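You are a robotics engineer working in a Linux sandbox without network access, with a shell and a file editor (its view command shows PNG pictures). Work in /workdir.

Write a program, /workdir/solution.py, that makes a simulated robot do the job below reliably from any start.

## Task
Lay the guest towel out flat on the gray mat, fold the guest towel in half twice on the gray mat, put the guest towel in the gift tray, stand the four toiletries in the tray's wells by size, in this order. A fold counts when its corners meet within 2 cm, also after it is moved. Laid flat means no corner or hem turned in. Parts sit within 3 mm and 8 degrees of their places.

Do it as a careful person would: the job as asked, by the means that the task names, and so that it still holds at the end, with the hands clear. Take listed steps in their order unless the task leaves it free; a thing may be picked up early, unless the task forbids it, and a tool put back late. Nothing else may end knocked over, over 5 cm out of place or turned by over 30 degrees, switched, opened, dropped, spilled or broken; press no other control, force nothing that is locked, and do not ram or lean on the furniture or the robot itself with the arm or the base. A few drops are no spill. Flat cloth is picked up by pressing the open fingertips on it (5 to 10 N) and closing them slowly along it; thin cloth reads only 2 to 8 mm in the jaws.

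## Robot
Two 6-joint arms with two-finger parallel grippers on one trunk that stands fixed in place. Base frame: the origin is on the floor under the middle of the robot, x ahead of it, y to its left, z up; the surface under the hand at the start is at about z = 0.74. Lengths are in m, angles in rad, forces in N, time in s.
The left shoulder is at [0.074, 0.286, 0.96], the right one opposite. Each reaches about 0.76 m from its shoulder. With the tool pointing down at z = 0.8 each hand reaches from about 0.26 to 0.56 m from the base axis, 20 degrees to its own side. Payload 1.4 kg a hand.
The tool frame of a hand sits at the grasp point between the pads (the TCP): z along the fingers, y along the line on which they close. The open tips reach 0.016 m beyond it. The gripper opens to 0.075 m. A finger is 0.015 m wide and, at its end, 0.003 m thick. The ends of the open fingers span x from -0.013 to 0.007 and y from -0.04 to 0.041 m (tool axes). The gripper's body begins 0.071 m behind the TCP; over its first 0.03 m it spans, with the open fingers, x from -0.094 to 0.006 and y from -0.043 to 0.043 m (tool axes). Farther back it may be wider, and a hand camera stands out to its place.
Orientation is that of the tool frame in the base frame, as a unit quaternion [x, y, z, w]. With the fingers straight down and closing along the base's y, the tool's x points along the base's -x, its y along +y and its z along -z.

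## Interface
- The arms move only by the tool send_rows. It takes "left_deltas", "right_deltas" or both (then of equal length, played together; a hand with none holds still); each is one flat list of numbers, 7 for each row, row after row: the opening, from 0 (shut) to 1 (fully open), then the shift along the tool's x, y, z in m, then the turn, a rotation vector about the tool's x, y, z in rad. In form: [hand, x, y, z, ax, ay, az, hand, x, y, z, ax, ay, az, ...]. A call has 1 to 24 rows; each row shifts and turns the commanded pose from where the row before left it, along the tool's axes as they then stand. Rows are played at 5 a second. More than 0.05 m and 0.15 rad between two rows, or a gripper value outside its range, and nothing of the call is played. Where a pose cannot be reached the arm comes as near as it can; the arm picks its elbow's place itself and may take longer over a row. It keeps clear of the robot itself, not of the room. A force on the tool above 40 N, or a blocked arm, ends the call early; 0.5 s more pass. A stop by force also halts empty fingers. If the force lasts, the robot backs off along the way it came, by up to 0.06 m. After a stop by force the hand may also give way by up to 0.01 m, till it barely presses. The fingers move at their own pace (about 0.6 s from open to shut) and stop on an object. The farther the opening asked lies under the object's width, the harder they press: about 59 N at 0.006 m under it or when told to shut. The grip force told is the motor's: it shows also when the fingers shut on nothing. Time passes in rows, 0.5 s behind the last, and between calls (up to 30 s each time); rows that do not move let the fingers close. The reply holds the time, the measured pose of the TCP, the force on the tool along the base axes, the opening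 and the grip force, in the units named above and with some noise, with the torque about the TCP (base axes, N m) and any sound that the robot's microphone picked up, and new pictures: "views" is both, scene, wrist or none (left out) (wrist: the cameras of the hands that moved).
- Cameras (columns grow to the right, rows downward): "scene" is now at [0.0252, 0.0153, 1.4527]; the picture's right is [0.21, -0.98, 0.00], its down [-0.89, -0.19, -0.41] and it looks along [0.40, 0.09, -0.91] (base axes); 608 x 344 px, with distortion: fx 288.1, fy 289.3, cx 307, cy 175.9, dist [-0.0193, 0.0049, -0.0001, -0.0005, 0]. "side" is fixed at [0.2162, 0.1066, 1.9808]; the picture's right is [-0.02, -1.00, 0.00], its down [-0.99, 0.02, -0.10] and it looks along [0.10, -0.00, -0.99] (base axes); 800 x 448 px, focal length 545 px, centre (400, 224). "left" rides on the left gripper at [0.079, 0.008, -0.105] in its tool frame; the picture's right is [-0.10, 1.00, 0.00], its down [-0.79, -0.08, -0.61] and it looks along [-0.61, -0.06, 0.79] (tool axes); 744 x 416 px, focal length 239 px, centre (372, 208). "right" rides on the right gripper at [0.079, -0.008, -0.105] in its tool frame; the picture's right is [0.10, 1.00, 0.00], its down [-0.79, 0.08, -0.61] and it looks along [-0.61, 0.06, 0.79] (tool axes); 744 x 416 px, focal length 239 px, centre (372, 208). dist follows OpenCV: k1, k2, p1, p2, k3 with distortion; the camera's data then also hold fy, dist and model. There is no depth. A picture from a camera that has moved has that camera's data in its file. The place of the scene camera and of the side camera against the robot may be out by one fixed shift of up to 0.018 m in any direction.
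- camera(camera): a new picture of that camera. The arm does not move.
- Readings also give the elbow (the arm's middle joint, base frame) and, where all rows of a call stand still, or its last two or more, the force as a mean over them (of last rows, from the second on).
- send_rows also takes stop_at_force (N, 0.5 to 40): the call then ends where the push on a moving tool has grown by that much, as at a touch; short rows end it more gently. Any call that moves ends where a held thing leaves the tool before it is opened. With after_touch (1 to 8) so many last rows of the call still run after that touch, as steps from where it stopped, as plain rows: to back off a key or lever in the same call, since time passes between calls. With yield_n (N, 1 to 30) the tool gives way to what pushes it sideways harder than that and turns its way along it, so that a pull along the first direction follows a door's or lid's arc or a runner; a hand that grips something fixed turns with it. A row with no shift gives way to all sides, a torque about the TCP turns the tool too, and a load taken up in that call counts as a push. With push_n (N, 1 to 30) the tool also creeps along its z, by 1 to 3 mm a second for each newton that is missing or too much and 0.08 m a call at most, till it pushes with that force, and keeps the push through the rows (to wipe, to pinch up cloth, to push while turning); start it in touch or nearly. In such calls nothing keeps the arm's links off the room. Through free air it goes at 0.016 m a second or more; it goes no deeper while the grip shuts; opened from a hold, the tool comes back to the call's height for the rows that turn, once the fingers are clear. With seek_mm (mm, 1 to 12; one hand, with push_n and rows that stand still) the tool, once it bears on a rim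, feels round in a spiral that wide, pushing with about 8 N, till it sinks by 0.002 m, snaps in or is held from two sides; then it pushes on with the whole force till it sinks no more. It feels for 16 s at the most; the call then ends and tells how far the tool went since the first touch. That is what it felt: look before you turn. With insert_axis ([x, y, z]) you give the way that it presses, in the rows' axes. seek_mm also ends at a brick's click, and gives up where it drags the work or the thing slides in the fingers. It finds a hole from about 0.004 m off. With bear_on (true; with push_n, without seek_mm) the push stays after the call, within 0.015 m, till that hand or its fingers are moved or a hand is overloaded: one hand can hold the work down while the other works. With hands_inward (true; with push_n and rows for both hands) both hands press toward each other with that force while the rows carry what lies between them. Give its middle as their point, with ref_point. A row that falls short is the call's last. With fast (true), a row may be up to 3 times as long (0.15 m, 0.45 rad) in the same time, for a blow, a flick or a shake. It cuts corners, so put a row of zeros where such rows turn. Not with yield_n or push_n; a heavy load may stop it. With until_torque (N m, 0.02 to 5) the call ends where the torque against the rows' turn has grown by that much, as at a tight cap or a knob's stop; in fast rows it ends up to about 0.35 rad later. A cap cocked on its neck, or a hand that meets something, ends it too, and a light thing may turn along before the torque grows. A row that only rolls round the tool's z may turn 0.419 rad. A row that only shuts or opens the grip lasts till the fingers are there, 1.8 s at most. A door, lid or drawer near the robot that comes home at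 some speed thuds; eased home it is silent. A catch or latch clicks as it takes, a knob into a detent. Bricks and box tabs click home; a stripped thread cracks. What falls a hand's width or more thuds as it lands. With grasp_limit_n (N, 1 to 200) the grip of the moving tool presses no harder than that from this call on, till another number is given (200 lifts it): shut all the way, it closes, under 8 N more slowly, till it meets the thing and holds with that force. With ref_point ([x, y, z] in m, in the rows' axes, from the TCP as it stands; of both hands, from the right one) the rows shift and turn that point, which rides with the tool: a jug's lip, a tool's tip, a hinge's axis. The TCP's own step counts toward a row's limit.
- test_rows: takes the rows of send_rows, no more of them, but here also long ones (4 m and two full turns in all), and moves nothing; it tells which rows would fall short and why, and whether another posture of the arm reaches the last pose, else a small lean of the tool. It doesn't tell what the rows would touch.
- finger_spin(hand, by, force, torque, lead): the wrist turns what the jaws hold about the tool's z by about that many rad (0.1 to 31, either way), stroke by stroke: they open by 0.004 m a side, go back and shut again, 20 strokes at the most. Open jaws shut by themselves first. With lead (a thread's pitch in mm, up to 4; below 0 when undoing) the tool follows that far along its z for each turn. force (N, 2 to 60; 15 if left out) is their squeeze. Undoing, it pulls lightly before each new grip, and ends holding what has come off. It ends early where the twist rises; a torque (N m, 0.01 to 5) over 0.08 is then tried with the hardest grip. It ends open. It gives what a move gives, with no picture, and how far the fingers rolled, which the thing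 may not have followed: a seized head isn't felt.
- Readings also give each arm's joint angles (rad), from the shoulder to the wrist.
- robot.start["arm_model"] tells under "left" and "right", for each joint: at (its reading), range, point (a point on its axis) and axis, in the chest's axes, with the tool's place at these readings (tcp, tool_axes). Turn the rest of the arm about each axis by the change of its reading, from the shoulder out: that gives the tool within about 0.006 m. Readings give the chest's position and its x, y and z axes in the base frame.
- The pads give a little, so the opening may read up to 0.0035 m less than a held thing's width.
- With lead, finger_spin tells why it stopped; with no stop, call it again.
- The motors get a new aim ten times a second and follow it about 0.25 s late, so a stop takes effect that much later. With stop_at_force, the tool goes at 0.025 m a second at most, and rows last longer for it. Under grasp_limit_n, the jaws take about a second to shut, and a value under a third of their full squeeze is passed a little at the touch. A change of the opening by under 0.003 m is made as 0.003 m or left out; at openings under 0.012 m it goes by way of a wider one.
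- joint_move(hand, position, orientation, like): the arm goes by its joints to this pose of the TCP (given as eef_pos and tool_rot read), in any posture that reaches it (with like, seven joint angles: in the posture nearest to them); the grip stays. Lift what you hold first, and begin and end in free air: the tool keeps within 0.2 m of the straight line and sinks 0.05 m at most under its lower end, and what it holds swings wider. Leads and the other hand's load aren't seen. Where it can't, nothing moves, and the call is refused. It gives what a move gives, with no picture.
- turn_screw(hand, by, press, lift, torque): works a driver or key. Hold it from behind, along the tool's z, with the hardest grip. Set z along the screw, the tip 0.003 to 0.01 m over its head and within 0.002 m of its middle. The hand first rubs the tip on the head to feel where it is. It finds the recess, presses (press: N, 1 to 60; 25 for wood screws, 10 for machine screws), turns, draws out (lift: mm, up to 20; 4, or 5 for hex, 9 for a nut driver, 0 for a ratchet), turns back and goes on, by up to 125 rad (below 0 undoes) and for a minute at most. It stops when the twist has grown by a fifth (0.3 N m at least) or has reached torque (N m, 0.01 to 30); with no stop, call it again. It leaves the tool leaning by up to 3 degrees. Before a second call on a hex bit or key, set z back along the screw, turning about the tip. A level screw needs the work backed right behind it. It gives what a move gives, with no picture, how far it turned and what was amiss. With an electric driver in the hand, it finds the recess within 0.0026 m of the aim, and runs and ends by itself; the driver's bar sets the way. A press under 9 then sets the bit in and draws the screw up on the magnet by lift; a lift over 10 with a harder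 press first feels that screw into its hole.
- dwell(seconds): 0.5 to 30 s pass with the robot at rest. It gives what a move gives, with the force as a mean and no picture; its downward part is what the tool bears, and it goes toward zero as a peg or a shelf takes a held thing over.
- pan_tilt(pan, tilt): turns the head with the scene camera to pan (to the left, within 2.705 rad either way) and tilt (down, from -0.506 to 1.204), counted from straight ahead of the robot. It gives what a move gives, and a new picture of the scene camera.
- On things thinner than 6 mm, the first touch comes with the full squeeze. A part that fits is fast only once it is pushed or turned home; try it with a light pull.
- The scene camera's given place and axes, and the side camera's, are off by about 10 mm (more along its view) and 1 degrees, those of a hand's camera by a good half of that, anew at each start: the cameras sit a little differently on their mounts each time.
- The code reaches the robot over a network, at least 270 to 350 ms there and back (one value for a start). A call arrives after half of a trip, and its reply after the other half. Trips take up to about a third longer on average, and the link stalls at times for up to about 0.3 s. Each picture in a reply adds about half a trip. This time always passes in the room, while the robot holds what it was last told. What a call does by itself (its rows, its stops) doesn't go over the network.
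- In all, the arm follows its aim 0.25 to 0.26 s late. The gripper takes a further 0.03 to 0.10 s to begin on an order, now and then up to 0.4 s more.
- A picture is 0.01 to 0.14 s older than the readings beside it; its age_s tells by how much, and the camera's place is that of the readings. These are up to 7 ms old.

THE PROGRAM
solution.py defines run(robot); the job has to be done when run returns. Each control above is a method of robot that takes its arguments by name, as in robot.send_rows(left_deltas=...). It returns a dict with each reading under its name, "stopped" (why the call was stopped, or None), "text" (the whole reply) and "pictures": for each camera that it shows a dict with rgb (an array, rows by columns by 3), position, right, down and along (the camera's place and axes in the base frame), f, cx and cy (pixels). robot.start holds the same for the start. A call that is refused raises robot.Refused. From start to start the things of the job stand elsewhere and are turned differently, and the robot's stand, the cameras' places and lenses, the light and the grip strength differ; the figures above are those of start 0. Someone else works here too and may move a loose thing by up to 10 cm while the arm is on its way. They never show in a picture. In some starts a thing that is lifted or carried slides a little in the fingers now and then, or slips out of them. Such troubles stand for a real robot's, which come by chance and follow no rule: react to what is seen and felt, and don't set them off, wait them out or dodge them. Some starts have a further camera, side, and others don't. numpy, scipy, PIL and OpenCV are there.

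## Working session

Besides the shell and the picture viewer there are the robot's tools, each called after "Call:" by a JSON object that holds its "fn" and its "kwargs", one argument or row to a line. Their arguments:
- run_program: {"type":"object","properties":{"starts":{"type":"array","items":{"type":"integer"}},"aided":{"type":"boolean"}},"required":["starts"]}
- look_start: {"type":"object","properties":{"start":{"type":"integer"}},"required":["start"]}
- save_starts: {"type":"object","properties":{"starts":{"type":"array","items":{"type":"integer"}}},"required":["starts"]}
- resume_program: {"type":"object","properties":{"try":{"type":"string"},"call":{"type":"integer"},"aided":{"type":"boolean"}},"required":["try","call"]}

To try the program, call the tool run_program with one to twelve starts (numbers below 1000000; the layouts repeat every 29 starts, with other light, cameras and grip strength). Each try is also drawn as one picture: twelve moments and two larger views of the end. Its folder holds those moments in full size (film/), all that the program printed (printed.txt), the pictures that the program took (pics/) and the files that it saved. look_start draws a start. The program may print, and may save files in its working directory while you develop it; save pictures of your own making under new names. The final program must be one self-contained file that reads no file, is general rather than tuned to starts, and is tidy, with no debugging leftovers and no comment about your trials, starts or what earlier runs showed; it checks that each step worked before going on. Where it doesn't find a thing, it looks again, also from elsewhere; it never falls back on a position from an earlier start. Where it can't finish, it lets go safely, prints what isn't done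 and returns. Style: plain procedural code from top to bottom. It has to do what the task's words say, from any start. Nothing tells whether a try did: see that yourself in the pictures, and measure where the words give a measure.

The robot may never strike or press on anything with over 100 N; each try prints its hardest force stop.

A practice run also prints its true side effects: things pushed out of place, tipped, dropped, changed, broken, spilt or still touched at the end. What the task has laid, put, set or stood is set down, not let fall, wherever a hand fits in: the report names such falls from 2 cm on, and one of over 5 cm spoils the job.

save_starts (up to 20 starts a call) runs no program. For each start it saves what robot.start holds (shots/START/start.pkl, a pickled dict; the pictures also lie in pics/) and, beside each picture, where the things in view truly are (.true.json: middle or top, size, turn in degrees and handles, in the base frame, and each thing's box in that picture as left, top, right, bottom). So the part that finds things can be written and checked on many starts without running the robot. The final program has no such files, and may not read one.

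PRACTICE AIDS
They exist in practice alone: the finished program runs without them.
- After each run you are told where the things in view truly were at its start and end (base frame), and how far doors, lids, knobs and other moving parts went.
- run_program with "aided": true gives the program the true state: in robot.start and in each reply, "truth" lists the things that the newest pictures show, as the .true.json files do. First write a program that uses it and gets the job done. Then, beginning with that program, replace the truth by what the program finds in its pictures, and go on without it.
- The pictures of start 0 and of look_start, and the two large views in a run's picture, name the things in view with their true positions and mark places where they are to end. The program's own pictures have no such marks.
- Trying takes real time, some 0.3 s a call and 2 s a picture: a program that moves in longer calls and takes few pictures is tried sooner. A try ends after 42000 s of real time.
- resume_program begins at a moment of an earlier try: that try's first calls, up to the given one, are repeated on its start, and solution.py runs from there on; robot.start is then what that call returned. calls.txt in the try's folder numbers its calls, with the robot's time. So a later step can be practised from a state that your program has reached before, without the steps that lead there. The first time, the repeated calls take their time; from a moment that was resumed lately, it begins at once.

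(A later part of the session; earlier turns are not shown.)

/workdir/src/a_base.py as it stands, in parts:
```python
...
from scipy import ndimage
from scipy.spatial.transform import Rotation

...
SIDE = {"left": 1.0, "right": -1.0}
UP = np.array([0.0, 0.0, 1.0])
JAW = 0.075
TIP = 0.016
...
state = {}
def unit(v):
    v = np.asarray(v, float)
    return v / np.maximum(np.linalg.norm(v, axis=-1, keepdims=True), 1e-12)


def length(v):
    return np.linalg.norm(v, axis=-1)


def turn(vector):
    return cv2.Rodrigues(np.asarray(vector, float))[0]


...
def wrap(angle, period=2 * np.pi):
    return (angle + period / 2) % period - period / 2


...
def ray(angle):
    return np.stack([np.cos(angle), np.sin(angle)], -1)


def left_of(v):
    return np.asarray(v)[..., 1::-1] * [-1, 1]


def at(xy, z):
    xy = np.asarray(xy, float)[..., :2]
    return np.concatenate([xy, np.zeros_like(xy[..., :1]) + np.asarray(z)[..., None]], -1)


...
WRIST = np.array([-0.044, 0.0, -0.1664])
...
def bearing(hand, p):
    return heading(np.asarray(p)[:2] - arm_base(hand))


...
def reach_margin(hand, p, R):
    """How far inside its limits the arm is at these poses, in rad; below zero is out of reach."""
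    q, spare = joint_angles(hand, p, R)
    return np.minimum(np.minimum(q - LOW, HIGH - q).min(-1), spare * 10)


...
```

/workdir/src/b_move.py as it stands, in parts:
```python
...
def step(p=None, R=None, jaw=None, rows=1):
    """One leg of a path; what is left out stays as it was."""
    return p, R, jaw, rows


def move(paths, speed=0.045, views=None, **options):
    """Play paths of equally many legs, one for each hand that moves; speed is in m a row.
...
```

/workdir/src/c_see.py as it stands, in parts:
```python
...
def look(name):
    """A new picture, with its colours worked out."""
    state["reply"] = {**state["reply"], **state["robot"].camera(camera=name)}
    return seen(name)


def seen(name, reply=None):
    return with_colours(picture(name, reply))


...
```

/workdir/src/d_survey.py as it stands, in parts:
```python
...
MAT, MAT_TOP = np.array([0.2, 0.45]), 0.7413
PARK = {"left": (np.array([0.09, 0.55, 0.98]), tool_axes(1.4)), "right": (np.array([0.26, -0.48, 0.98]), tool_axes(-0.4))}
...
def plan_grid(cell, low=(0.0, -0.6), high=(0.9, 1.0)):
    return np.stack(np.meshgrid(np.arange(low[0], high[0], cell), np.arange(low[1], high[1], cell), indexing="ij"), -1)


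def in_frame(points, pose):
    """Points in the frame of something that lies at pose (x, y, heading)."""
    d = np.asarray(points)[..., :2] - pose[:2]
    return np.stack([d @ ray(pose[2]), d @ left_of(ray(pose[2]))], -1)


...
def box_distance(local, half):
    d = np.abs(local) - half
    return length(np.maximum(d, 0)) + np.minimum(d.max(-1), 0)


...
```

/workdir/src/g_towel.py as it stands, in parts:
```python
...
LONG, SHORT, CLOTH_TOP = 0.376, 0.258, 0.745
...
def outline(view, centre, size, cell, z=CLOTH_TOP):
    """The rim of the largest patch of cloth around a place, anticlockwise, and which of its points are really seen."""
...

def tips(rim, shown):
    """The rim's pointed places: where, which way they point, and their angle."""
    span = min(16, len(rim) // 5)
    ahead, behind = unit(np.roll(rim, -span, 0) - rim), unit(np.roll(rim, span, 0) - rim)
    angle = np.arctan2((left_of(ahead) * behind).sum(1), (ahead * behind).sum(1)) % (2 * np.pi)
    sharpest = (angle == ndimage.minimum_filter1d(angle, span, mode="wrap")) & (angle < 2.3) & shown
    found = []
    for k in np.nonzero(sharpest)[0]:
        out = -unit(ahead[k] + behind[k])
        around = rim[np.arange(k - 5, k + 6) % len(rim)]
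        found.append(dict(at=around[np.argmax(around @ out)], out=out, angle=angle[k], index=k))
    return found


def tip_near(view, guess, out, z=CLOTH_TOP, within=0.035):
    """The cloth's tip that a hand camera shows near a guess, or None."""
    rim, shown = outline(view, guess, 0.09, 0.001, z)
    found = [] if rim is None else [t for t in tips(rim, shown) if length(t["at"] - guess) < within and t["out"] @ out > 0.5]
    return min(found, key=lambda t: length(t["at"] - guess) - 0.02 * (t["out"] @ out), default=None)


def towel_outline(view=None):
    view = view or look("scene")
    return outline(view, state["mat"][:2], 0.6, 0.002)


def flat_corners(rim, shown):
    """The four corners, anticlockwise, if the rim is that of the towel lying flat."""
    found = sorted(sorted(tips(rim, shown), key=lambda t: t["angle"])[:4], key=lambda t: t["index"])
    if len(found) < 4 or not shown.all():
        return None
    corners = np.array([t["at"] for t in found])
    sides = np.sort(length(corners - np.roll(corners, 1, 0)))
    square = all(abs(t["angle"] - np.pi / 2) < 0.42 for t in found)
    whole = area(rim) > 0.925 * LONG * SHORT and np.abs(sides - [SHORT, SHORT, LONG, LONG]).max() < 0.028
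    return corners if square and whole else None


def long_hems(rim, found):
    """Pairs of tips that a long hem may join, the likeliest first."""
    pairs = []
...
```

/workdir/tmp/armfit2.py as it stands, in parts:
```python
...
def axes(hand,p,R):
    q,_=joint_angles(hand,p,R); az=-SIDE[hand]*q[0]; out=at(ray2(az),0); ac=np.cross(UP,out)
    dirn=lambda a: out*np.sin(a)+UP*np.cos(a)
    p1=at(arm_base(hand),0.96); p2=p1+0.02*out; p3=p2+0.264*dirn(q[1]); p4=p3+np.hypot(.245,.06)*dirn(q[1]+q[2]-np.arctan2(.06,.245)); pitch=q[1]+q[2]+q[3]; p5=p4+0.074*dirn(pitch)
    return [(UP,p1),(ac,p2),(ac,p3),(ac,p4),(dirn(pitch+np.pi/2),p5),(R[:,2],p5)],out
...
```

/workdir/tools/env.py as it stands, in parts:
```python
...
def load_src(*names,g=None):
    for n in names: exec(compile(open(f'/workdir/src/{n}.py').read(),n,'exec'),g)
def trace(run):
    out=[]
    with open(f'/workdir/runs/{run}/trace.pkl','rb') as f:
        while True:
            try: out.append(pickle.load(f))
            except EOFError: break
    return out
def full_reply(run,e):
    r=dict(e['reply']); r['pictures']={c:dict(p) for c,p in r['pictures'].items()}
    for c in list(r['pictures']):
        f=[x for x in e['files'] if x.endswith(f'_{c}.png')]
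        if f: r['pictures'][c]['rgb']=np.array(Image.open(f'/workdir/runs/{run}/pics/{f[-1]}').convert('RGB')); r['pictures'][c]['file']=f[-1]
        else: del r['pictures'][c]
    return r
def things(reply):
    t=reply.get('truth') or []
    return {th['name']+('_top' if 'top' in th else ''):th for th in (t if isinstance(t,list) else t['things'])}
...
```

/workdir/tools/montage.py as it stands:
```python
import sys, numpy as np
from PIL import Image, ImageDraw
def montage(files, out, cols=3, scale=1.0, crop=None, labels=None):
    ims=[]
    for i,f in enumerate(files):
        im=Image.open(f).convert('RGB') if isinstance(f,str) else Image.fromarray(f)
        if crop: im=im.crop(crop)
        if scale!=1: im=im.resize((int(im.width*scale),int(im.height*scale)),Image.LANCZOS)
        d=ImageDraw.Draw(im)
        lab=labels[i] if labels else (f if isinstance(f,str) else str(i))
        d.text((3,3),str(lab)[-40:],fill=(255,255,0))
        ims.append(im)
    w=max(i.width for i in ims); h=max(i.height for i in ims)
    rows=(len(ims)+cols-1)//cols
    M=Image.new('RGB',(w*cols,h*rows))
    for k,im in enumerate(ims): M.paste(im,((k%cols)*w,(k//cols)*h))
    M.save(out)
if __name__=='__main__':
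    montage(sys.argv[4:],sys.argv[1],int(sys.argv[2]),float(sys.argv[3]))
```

```bash
cd /workdir; mkdir -p src/old; cp src/f_hand.py src/old/f_hand1.py; cp src/h_cloth.py src/old/h_cloth1.py; cp src/g_towel.py src/old/g_towel1.py
cat > src/f_hand.py <<'E'


# ---------------------------------------------------------------- room for the hands

PLATE_EDGE, PLATE_TOP, PLATE_HALF = 0.16, 0.875, 0.45
SAFE, ROLL = 0.875, 1.95
EASES = np.stack(np.meshgrid([0, 0.12, -0.12, 0.25, -0.25, 0.45, -0.45, 0.7, -0.7], np.arange(-18, 19) * 0.08,
                             np.arange(-18, 19) * 0.08), -1).reshape(-1, 3)


def grip_axes(angles):
    """Tool axes from yaw, cant (the fingers lean along their closing line) and tilt (they lean toward the yaw)."""
    return Rotation.from_euler("ZXY", np.asarray(angles, float) * [1, 1, -1] + [0, 0, np.pi]).as_matrix()


def grip_angles(R):
    yaw, cant, rest = Rotation.from_matrix(R).as_euler("ZXY")
    return np.array([yaw, cant, wrap(np.pi - rest)])


def box_points(low, high, count):
    grid = np.stack(np.meshgrid(*[np.linspace(a, b, n) for a, b, n in zip(low, high, count)], indexing="ij"), -1)
    return grid[((grid == low) | (grid == high)).any(-1)]


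def hand_points(hand, jaw):
    """Points on the fingers, the gripper's body, the camera and the wrist, in the tool frame."""
    along = np.linspace(0.15, 1, 6)[:, None, None]
    base = box_points([-0.06, 0, -0.06], [0.013, 0.024, -0.06], (4, 2, 1))
    tip = np.column_stack([np.interp(base[:, 0], [-0.06, 0.013], [-0.007, 0.007]), base[:, 1] / 8, np.full(len(base), TIP)])
    finger = (tip + along * (base - tip)).reshape(-1, 3) + [0, jaw / 2, 0]
    camera = box_points([-0.012] * 3, [0.012] * 3, (2, 2, 2)) @ turn([0, 0.66, 0])
    camera = np.vstack([camera, np.outer([0.3, 0.6], [-0.09, 0, 0.02])]) + [0.088, 0.009 * SIDE[hand], -0.116]
    ring = at(ray(np.arange(8) * np.pi / 4) * 0.04, 0.0) + WRIST * [1, 1, 0]
    return np.vstack([finger, finger * [1, -1, 1], box_points([-0.1, -0.058, -0.105], [0.012, 0.058, -0.062], (5, 5, 2)),
                      camera, ring - UP * 0.13, ring - UP * 0.17, ring - UP * 0.21])


def clearance(points, without=()):
    """How far points are from the table, the robot's plate and all that stands on the table."""
    x, z = points[..., 0], points[..., 2]
    gap = np.minimum(z - MAT_TOP, np.maximum(x - PLATE_EDGE, np.maximum(z - PLATE_TOP, np.abs(points[..., 1]) - PLATE_HALF)))
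    for name, (pose, half, rounding, top) in state["solids"].items():
        low = z < top + 0.02
        if name not in without and low.any():
            beside = box_distance(in_frame(points[low], pose), half) - rounding
            gap[low] = np.minimum(gap[low], np.maximum(beside, z[low] - top))
    return gap


def shortfall(hand, tips, axes, jaw=0.0, without=()):
    """By how much fingertip poses miss the arm's reach or the room that the hand needs; zero where they don't."""
    places = tips - axes[..., 2] * TIP
    lack = np.maximum(1 - reach_margin(hand, places, axes) / 0.09, 0)
    tried = np.argsort(lack, kind="stable")[:np.clip((lack == 0).sum(), 12, 300)]
    points = hand_points(hand, jaw)
    room = clearance(places[tried, None] + points @ axes[tried].transpose(0, 2, 1), without)
    lack += 20
    lack[tried] += np.maximum(np.minimum(0.007, (TIP - points[:, 2]) * 0.1) - room, 0).max(-1) / 0.005 - 20
    return np.where(lack < 1e-9, 0.0, lack)


def cheapest(options, cost, lack_of):
    """The cheapest option that lacks nothing, and its cost; failing that, the nearest one, at a cost above 10."""
    best = None, np.inf
    for part in filter(len, np.split(np.argsort(cost), [1, 40, 300, 1200, 4000])):
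        lack = lack_of(options[part])
        price = np.where(lack > 0, 10 + lack + 0.1 * cost[part], cost[part])
        if price.min() < best[1]:
            best = options[part[price.argmin()]], price.min()
        if best[1] < 10:
            break
    return best


def eased(hand, tip, wish, jaw=0.0, without=()):
    """The angles nearest to the wished ones that reach and room allow at a fingertip place, and their cost."""
    yaw = bearing(hand, tip) + np.clip(wrap(wish[0] - bearing(hand, tip)), -ROLL, ROLL)
    options = np.array([yaw, wish[1], wish[2]]) + EASES
    cost = length(EASES * [1.2, 0.45, 1]) + 5 * (np.abs(options[:, 1]) > 1.45)
    return cheapest(options, cost, lambda angles: shortfall(hand, tip, grip_axes(angles), jaw, without))


def tip_step(tip, R, jaw=None, rows=1):
    return step(np.asarray(tip) - R[:, 2] * TIP, R, jaw, rows)


def air_step(hand, tip, wish, jaw=None, rows=1):
    angles = eased(hand, tip, wish, state["jaw"][hand] if jaw is None else jaw)[0]
    return tip_step(tip, grip_axes(angles), jaw, rows)


def aimed_tip(hand):
    p, R = state["aim"][hand]
    return p + R[:, 2] * TIP


def unwound(hand, tip, angles):
    """The angles with the yaw as the wrist has to turn to it."""
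    return np.array([bearing(hand, tip) + wrap(angles[0] - bearing(hand, tip)), angles[1], angles[2]])


def aimed_angles(hand):
    return unwound(hand, aimed_tip(hand), grip_angles(state["aim"][hand][1]))


def way(hand, tip, wish, jaw=None, height=SAFE, legs=4):
    """A path over everything on the table to a fingertip place."""
    start, first, last = aimed_tip(hand), aimed_angles(hand), unwound(hand, tip, wish)
    near = length(tip[:2] - start[:2]) < 0.04 and abs(last[0] - first[0]) < 0.3
    over0, over1 = (at(p, max(p[2], 0 if near else height)) for p in (start, tip))
    path = [air_step(hand, over0 + (over1 - over0) * t, first + (last - first) * t, jaw if t == 1 else None)
            for t in np.linspace(0, 1, legs + 1)]
    return path + [air_step(hand, tip, wish, jaw)]


def travel(goals, jaw=None, views=None, speed=0.09):
    """Take hands to their goals (fingertip place and wished angles) by way of a safe height."""
    return move({h: way(h, np.asarray(tip, float), wish, jaw) + [step()] for h, (tip, wish) in goals.items()}, speed, views)


def park(hands, views=None):
    away = [h for h in hands if length(state["aim"][h][0] - PARK[h][0]) > 0.03]
    return not away or travel({h: (PARK[h][0] - UP * TIP, grip_angles(PARK[h][1])) for h in away}, JAW, views)
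E
python - <<'E'
s=open('/workdir/src/g_towel.py').read()
s=s[:s.index('def tips(rim')]+'''def tips(rim, shown):
    """The rim's pointed places: where, their angle, and which way the rim runs on from them and back."""
    span = min(16, len(rim) // 5)
    ahead, behind = unit(np.roll(rim, -span, 0) - rim), unit(np.roll(rim, span, 0) - rim)
    angle = np.arctan2((left_of(ahead) * behind).sum(1), (ahead * behind).sum(1)) % (2 * np.pi)
    sharpest = (angle == ndimage.minimum_filter1d(angle, span, mode="wrap")) & (angle < 2.3) & shown
    found = []
    for k in np.nonzero(sharpest)[0]:
        around = np.roll(rim, span + 2 - k, 0)[:2 * span + 5]
        on, back = unit(around[-3:].mean(0) - around[span + 5:span + 8].mean(0)), unit(around[:3].mean(0) - around[span - 3:span].mean(0))
        nose = around[span - 3:span + 8]
        found.append(dict(at=nose[np.argmin(nose @ (on + back))], angle=angle[k], index=k, on=on, back=back))
    return found


def towel_outline(z=CLOTH_TOP):
    return outline(look("scene"), state["mat"][:2], 0.6, 0.002, z)


def drift(view, rim, spot, size, z=CLOTH_TOP):
    """How far a hand camera sees the cloth around a spot shifted from this rim; None where they don't match."""
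    near, shown = outline(view, spot, size + 0.03, 0.0015, z)
    near = [] if near is None else near[shown & (length(near - spot) < size)]
    if len(near) < 15:
        return None
    tree, shift = cKDTree(np.vstack([rim, (rim + np.roll(rim, 1, 0)) / 2])), np.zeros(2)
    for cell, blur in ((0.003, 0.005), (0.0005, 0.003)):
        shifts = shift + plan_grid(cell, [-6 * cell] * 2, [6.5 * cell] * 2).reshape(-1, 2)
        match = np.exp(-0.5 * (tree.query(near - shifts[:, None])[0] / blur) ** 2).mean(1)
        shift = shifts[np.argmax(match - (length(shifts) / 0.05) ** 2)]
    return shift if match.max() > 0.35 else None


def corners_of(rim):
    """The corners of a four-sided rim: near left, near right, far right, far left."""
    angle = wrap(np.radians(cv2.minAreaRect(rim.astype(np.float32))[2]), np.pi / 2)
    return rim[np.argmax(rim @ ray(angle + np.pi * np.array([0.75, 1.25, 1.75, 0.25])).T, 0)]


def bow(rim, a, b):
    """How far the rim strays from the straight line between two of its points."""
    first, last = (np.argmin(length(rim - p)) for p in (a, b))
    between = np.roll(rim, -first, 0)[:(last - first) % len(rim) + 1]
    return np.abs((between - a) @ left_of(unit(b - a))).max()


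def unevenness(rim, shown):
    """How far the rim is from that of the towel lying flat with a long hem toward the robot; 1 is the limit."""
    corners = corners_of(rim)
    after = np.roll(corners, -1, 0)
    sides = length(after - corners) - [LONG, SHORT, LONG, SHORT]
    diagonals = length(corners[:2] - corners[2:]) - np.hypot(LONG, SHORT)
    bows = [bow(rim, a, b) for a, b in zip(corners, after)]
    return max(np.abs(sides).max() / 0.016, np.abs(diagonals).max() / 0.02, max(bows) / 0.012, 2.0 * (~shown).any())


def near_hem(rim, found):
    """The two corners of a clean long hem that faces the robot, left one first, or None."""
    pairs = []
    for a in found:
        for b in found:
            hem = b["at"] - a["at"]
            if LONG - 0.04 < length(hem) < LONG + 0.02 and unit(hem)[1] < -0.7:
                blunt = max(abs(a["angle"] - 1.57), abs(b["angle"] - 1.57))
                pairs.append((abs(length(hem) - LONG) / 0.04 + bow(rim, a["at"], b["at"]) / 0.04 + blunt / 0.8, a, b))
    score, a, b = min(pairs, key=lambda pair: pair[0], default=(np.inf, None, None))
    return (a, b) if score < 1.7 else None
'''
open('/workdir/src/g_towel.py','w').write(s)
s=open('/workdir/src/a_base.py').read()
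s=s.replace("from scipy.spatial.transform","from scipy.spatial import cKDTree\nfrom scipy.spatial.transform")
open('/workdir/src/a_base.py','w').write(s)
E
cat > tmp/t1.py <<'E'
import sys,re; sys.path.insert(0,'/workdir/tools')
from env import *
load_src('a_base','b_move','c_see','d_survey','e_tray','f_hand','g_towel',g=globals())
data=[]
for d in sorted(glob.glob('/workdir/runs/00[68]_*')):
    run=d.split('/')[-1]; tr=trace(run); state.update(tr[-1]['st'])
    for e in tr[6:]:
        if e['call']!='camera': continue
        r=full_reply(run,e); T=things(r).get('guest towel')
        if 'scene' not in r['pictures'] or not T or T['top_z']>0.83: continue
        v=seen('scene',r); rim,shown=outline(v,state['mat'][:2],0.6,0.002)
        if rim is None: continue
        data.append((run,e['n'],rim,shown,np.array(T['own_corners']),T['lies_open'],state['mat']))
pickle.dump(data,open('/workdir/tmp/rims.pkl','wb')); print(len(data))
for run,n,rim,shown,c,op,mat in data:
    if op>0.75:
        q=corners_of(rim); a=np.roll(q,-1,0); h=near_hem(rim,tips(rim,shown))
        print(run,n,op,'uneven %.2f'%unevenness(rim,shown),'sides',np.round(length(a-q)-[LONG,SHORT,LONG,SHORT],3),'diag',np.round(length(q[:2]-q[2:])-np.hypot(LONG,SHORT),3),'bow',np.round([bow(rim,x,y) for x,y in zip(q,a)],3),'cerr',np.round([length(c[:,:2]-p).min() for p in q],3),'hem',h is not None)
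E
python tmp/t1.py
```

```text
87
008_start0 44 0.79 uneven 4.68 sides [-0.012 -0.052 -0.002 -0.075] diag [-0.04  -0.038] bow [0.007 0.008 0.014 0.005] cerr [0.022 0.006 0.002 0.004] hem True
008_start0 56 0.93 uneven 1.77 sides [-0.023 -0.016 -0.008 -0.012] diag [-0.006 -0.035] bow [0.019 0.007 0.006 0.011] cerr [0.005 0.005 0.002 0.004] hem True
008_start0 72 0.96 uneven 1.58 sides [-0.001 -0.008 -0.025 -0.01 ] diag [-0.009 -0.023] bow [0.01  0.005 0.01  0.008] cerr [0.005 0.005 0.002 0.006] hem True
008_start151 39 0.78 uneven 3.72 sides [-0.014 -0.058 -0.059 -0.056] diag [-0.067 -0.058] bow [0.008 0.039 0.006 0.009] cerr [0.019 0.042 0.051 0.004] hem True
008_start151 52 1.0 uneven 1.33 sides [-0.011 -0.014 -0.018 -0.011] diag [-0.02  -0.018] bow [0.004 0.016 0.011 0.002] cerr [0.004 0.005 0.017 0.003] hem True
008_start151 68 0.98 uneven 1.42 sides [-0.017 -0.008 -0.022 -0.016] diag [-0.024 -0.021] bow [0.009 0.017 0.014 0.004] cerr [0.004 0.006 0.019 0.004] hem True
008_start151 80 0.98 uneven 1.90 sides [-0.014 -0.022 -0.018 -0.016] diag [-0.025 -0.022] bow [0.005 0.014 0.023 0.006] cerr [0.003 0.005 0.017 0.003] hem True
008_start31 40 0.85 uneven 3.88 sides [-0.035 -0.056 -0.062 -0.005] diag [-0.06  -0.057] bow [0.03  0.03  0.012 0.005] cerr [0.003 0.011 0.051 0.006] hem False
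008_start31 57 0.85 uneven 3.79 sides [-0.059 -0.015 -0.061 -0.015] diag [-0.054 -0.061] bow [0.01  0.027 0.012 0.003] cerr [0.004 0.043 0.052 0.005] hem False
008_start312 47 0.92 uneven 4.33 sides [-0.021 -0.069 -0.048 -0.01 ] diag [-0.053 -0.051] bow [0.032 0.025 0.01  0.005] cerr [0.005 0.055 0.031 0.012] hem False
```

```bash
cd /workdir; ls; ls src src/old tools tmp | head -120
```

```text
__pycache__
pics
runs
shots
solution.py
src
start0
tmp
tools
src:
a_base.py
b_move.py
c_see.py
d_survey.py
dev.py
e_tray.py
f_hand.py
g_towel.py
h_cloth.py
old
x2.py
x3.py
x4.py
xp.py

src/old:
a0.py
a_base.py
b0.py
b_move.py
f_hand1.py
g_towel1.py
h_cloth1.py
x1.py

tmp:
a.png
armfit.py
armfit2.py
b.png
caltest.py
cam.py
col.py
fake_start0
fake_start1
fake_start10
fake_start100
fake_start117
fake_start15
fake_start151
fake_start18
fake_start189
fake_start219
fake_start25
fake_start257
fake_start269
fake_start31
fake_start312
fake_start329
fake_start62
feas.py
geo.pkl
geo.py
geo2.pkl
intr.py
lay.py
m.png
m2.png
matsize.py
plate.py
queue.bak
queue.json
res.py
rims.pkl
t1.py
t2.py
tips.py
traytest.py
trk.py

tools:
build.sh
env.py
fake.py
fake_resume.py
kin.py
lay.py
lg.py
lib0.py
montage.py
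pinches.py
plan.py
summ.py
viz.py
wr.py
```

```bash
cd /workdir; cat src/a_base.py src/b_move.py
```

```text
import re

import numpy as np
import cv2
from scipy import ndimage
from scipy.spatial import cKDTree
from scipy.spatial.transform import Rotation

HANDS = ("left", "right")
SIDE = {"left": 1.0, "right": -1.0}
UP = np.array([0.0, 0.0, 1.0])
JAW = 0.075
TIP = 0.016
TABLE = 0.74

state = {}


def unit(v):
    v = np.asarray(v, float)
    return v / np.maximum(np.linalg.norm(v, axis=-1, keepdims=True), 1e-12)


def length(v):
    return np.linalg.norm(v, axis=-1)


def turn(vector):
    return cv2.Rodrigues(np.asarray(vector, float))[0]


def turn_vector(matrix):
    return Rotation.from_matrix(matrix).as_rotvec()


def wrap(angle, period=2 * np.pi):
    return (angle + period / 2) % period - period / 2


def heading(v):
    return float(np.arctan2(v[1], v[0]))


def ray(angle):
    return np.stack([np.cos(angle), np.sin(angle)], -1)


def left_of(v):
    return np.asarray(v)[..., 1::-1] * [-1, 1]


def at(xy, z):
    xy = np.asarray(xy, float)[..., :2]
    return np.concatenate([xy, np.zeros_like(xy[..., :1]) + np.asarray(z)[..., None]], -1)


# ---------------------------------------------------------------- the arms

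LOW = np.array([-2.58, -1.535, 0.035, -1.535, 0.035, -2.059])
HIGH = np.array([3.02, 2.059, 3.054, 1.535, 3.106, 2.059])
UPPER_ARM, FOREARM, CROOK = 0.264, np.hypot(0.245, 0.06), np.arctan2(0.06, 0.245)
WRIST = np.array([-0.044, 0.0, -0.1664])


def arm_base(hand):
    return np.array([0.06, 0.3 * SIDE[hand]])


def bearing(hand, p):
    return heading(np.asarray(p)[:2] - arm_base(hand))


def tool_axes(yaw, tilt=0.0, toward=0.0):
    """Fingers down, turned by yaw, then leaned so that they point toward a heading."""
    lean = turn(np.array([np.sin(toward), -np.cos(toward), 0.0]) * tilt)
    return lean @ turn(UP * yaw) @ np.diag([-1.0, 1.0, -1.0])


def joint_angles(hand, p, R):
    """Joint angles for tool poses (any leading shape), and the arm's spare length."""
    wrist = p + R @ WRIST
    d = wrist[..., :2] - arm_base(hand)
    azimuth = np.arctan2(d[..., 1], d[..., 0])
    out = at(ray(azimuth), 0.0)
    across = at(left_of(out), 0.0)
    z = R[..., 2]
    pitch = np.arctan2((z * out).sum(-1), z[..., 2]) % (2 * np.pi)
    hinge = out * np.cos(pitch)[..., None] - UP * np.sin(pitch)[..., None]
    swing = np.arcsin(np.clip((z * across).sum(-1), -1, 1))
    roll = np.arctan2(-(hinge * R[..., 1]).sum(-1), (hinge * R[..., 0]).sum(-1))
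    r = length(d) - 0.02 - 0.074 * np.sin(pitch)
    h = wrist[..., 2] - 0.96 - 0.074 * np.cos(pitch)
    span = np.hypot(r, h)
    bend = np.arccos(np.clip((span ** 2 - UPPER_ARM ** 2 - FOREARM ** 2) / (2 * UPPER_ARM * FOREARM), -1, 1))
    shoulder = np.arctan2(r, h) - np.arctan2(FOREARM * np.sin(bend), UPPER_ARM + FOREARM * np.cos(bend))
    elbow = bend + CROOK
    s = SIDE[hand]
    q = np.stack([-s * azimuth, shoulder, elbow, pitch - shoulder - elbow, np.pi / 2 + s * swing, -s * roll], -1)
    return q, UPPER_ARM + FOREARM - span


def reach_margin(hand, p, R):
    """How far inside its limits the arm is at these poses, in rad; below zero is out of reach."""
    q, spare = joint_angles(hand, p, R)
    return np.minimum(np.minimum(q - LOW, HIGH - q).min(-1), spare * 10)


def joint_lines(hand, p, R):
    """Each joint's axis, a point on it, and the lever at which the hand's weight bends it."""
    q = joint_angles(hand, p, R)[0]
    out = at(ray(-SIDE[hand] * q[0]), 0.0)
    across = at(left_of(out), 0.0)
    pitches = np.array([np.pi / 2, q[1], q[1] + q[2] - CROOK, q[1:4].sum(), q[1:4].sum() + np.pi / 2])
    links = np.outer(np.sin(pitches), out) + np.outer(np.cos(pitches), UP)
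    points = at(arm_base(hand), 0.96) + np.cumsum(links * [[0.02], [UPPER_ARM], [FOREARM], [0.074], [0]], 0)
    points = np.vstack([at(arm_base(hand), 0.96), points])
    levers = (points[5] + 0.05 * R[:, 2] - points) @ out * [0, 1, 1, 1, 0, 0]
    return [UP, across, across, across, links[4], R[:, 2]], points, levers


def true_pose(hand, p, R, error=None, lines=None):
    """Where the tool really is at a reading; error holds six joint offsets, a sag and a shift."""
    error = state["error"][hand] if error is None else error
    axes, points, levers = lines or joint_lines(hand, p, R)
    for k in range(5, -1, -1):
        bent = turn(axes[k] * (error[k] + error[6] * levers[k]))
        p, R = points[k] + bent @ (p - points[k]), bent @ R
    return p + error[7:10], R


def reading_for(hand, p, R):
    """The reading at which the tool really is at this pose."""
    read_p, read_R = p, R
    for _ in range(4):
        got_p, got_R = true_pose(hand, read_p, read_R)
        read_p, read_R = read_p + p - got_p, turn(turn_vector(R @ got_R.T)) @ read_R
    return read_p, read_R


# ---------------------------------------------------------------- moving

def reading(hand, reply=None):
    reply = reply or state["reply"]
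    return np.array(reply[hand + "_eef_pos"]), Rotation.from_quat(reply[hand + "_tool_rot"]).as_matrix()


def measured(hand):
    return true_pose(hand, *reading(hand))


def fingertip(hand):
    p, R = measured(hand)
    return p + R[:, 2] * TIP


def grip_width(hand):
    return state["reply"][hand + "_grip_width"]


def begin(robot):
    state.clear()
    state.update(robot=robot, reply=robot.start, head=np.zeros(6), cast={}, solids={})
    state["error"] = {h: np.zeros(13) for h in HANDS}
    state["mount"] = {h: np.zeros(3) for h in HANDS}
    state["sent"] = {h: reading(h) for h in HANDS}
    state["aim"] = {h: reading(h) for h in HANDS}
    state["jaw"] = {h: min(grip_width(h), JAW) for h in HANDS}


def step(p=None, R=None, jaw=None, rows=1):
    """One leg of a path; what is left out stays as it was."""
    return p, R, jaw, rows


def move(paths, speed=0.045, views=None, **options):
    """Play paths of equally many legs, one for each hand that moves; speed is in m a row.

    Returns whether they were played to their end."""
    fast = speed > 0.045
    spin = 0.33 if fast else 0.125
    poses = {h: [(*state["aim"][h], state["jaw"][h])] for h in paths}
    for legs in zip(*paths.values()):
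        ends, count = {}, 1
        for hand, (p, R, jaw, rows) in zip(paths, legs):
            p0, R0, jaw0 = poses[hand][-1]
            shift = np.zeros(3) if p is None else np.asarray(p, float) - p0
            twist = np.zeros(3) if R is None else turn_vector(R0.T @ R)
            ends[hand] = shift, twist, 0.0 if jaw is None else jaw - jaw0
            count = max(count, rows, int(np.ceil(max(length(shift) / speed, length(twist) / spin) - 1e-6)))
        for hand, (shift, twist, widen) in ends.items():
            p0, R0, jaw0 = poses[hand][-1]
            poses[hand] += [(p0 + shift * t, R0 @ turn(twist * t), jaw0 + widen * t)
                            for t in np.arange(1, count + 1) / count]
    total = len(next(iter(poses.values()))) - 1
    for first in range(0, total, 24):
        last = min(first + 24, total)
        call, sent = dict(options), {}
        for hand, track in poses.items():
            rows, sent[hand] = [], [state["sent"][hand]]
            for before, (p, R, jaw) in zip(track[first:last], track[first + 1:last + 1]):
                p0, R0 = sent[hand][-1]
                still = length(p - before[0]) < 1e-9 and np.abs(R - before[1]).max() < 1e-9
                p1, R1 = (p0, R0) if still else reading_for(hand, p, R)
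                shift, twist = R0.T @ (p1 - p0), turn_vector(R0.T @ R1) * (not still)
                scale = 1 / max(1, length(shift) / (0.149 if fast else 0.0495), length(twist) / (0.44 if fast else 0.148))
                rows += [np.clip(jaw / JAW, 0, 1), *shift * scale, *twist * scale]
                sent[hand].append((p0 + R0 @ shift * scale, R0 @ turn(twist * scale)))
            call[hand + "_deltas"] = [float(v) for v in rows]
        if fast:
            call["fast"] = True
        if views and last == total:
            call["views"] = views
        reply = state["reply"] = state["robot"].send_rows(**call)
        short = {h: int(row) for h, row in re.findall(r"(left|right) hand out of reach.*?row (\d+)", reply["text"])}
        played = min(short.values(), default=last - first)
        for hand, track in poses.items():
            state["sent"][hand] = sent[hand][played]
            state["aim"][hand], state["jaw"][hand] = track[first + played][:2], track[first + played][2]
            p, R = reading(hand)
            if reply["stopped"] or hand in short or "push_n" in options or length(p - sent[hand][played][0]) > 0.03:
                row = np.argmin([length(q - p) + 0.1 * length(turn_vector(R.T @ Q)) - 1e-6 * k
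                                 for k, (q, Q) in enumerate(sent[hand])])
                state["sent"][hand] = p, R if hand in short or reply["stopped"] else sent[hand][row][1]
                state["aim"][hand] = true_pose(hand, *state["sent"][hand])
                if reply["stopped"]:
                    state["jaw"][hand] = track[first + max(row, 1)][2]
        if reply["stopped"] or short:
            return False
    return True


def settle(goals, within=0.0015, tries=3, views=None):
    """Lead the soft arms onto their goals (position and axes) by aiming past them."""
    for attempt in range(tries):
        paths = {}
        for hand, (p, R) in goals.items():
            now_p, now_R = measured(hand)
            twist = turn_vector(R @ now_R.T)
            if length(p - now_p) > within or length(twist) > 0.02:
                aim_p, aim_R = state["aim"][hand]
                shift = (p - now_p) * min(1.0, 0.02 / max(length(p - now_p), 1e-9))
                twist *= min(0.7, 0.06 / max(length(twist), 1e-9))
                paths[hand] = [step(aim_p + shift, turn(twist) @ aim_R)]
        if not paths:
            break
        move(paths)
    if views:
        move({hand: [step()] for hand in goals}, views=views)
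```

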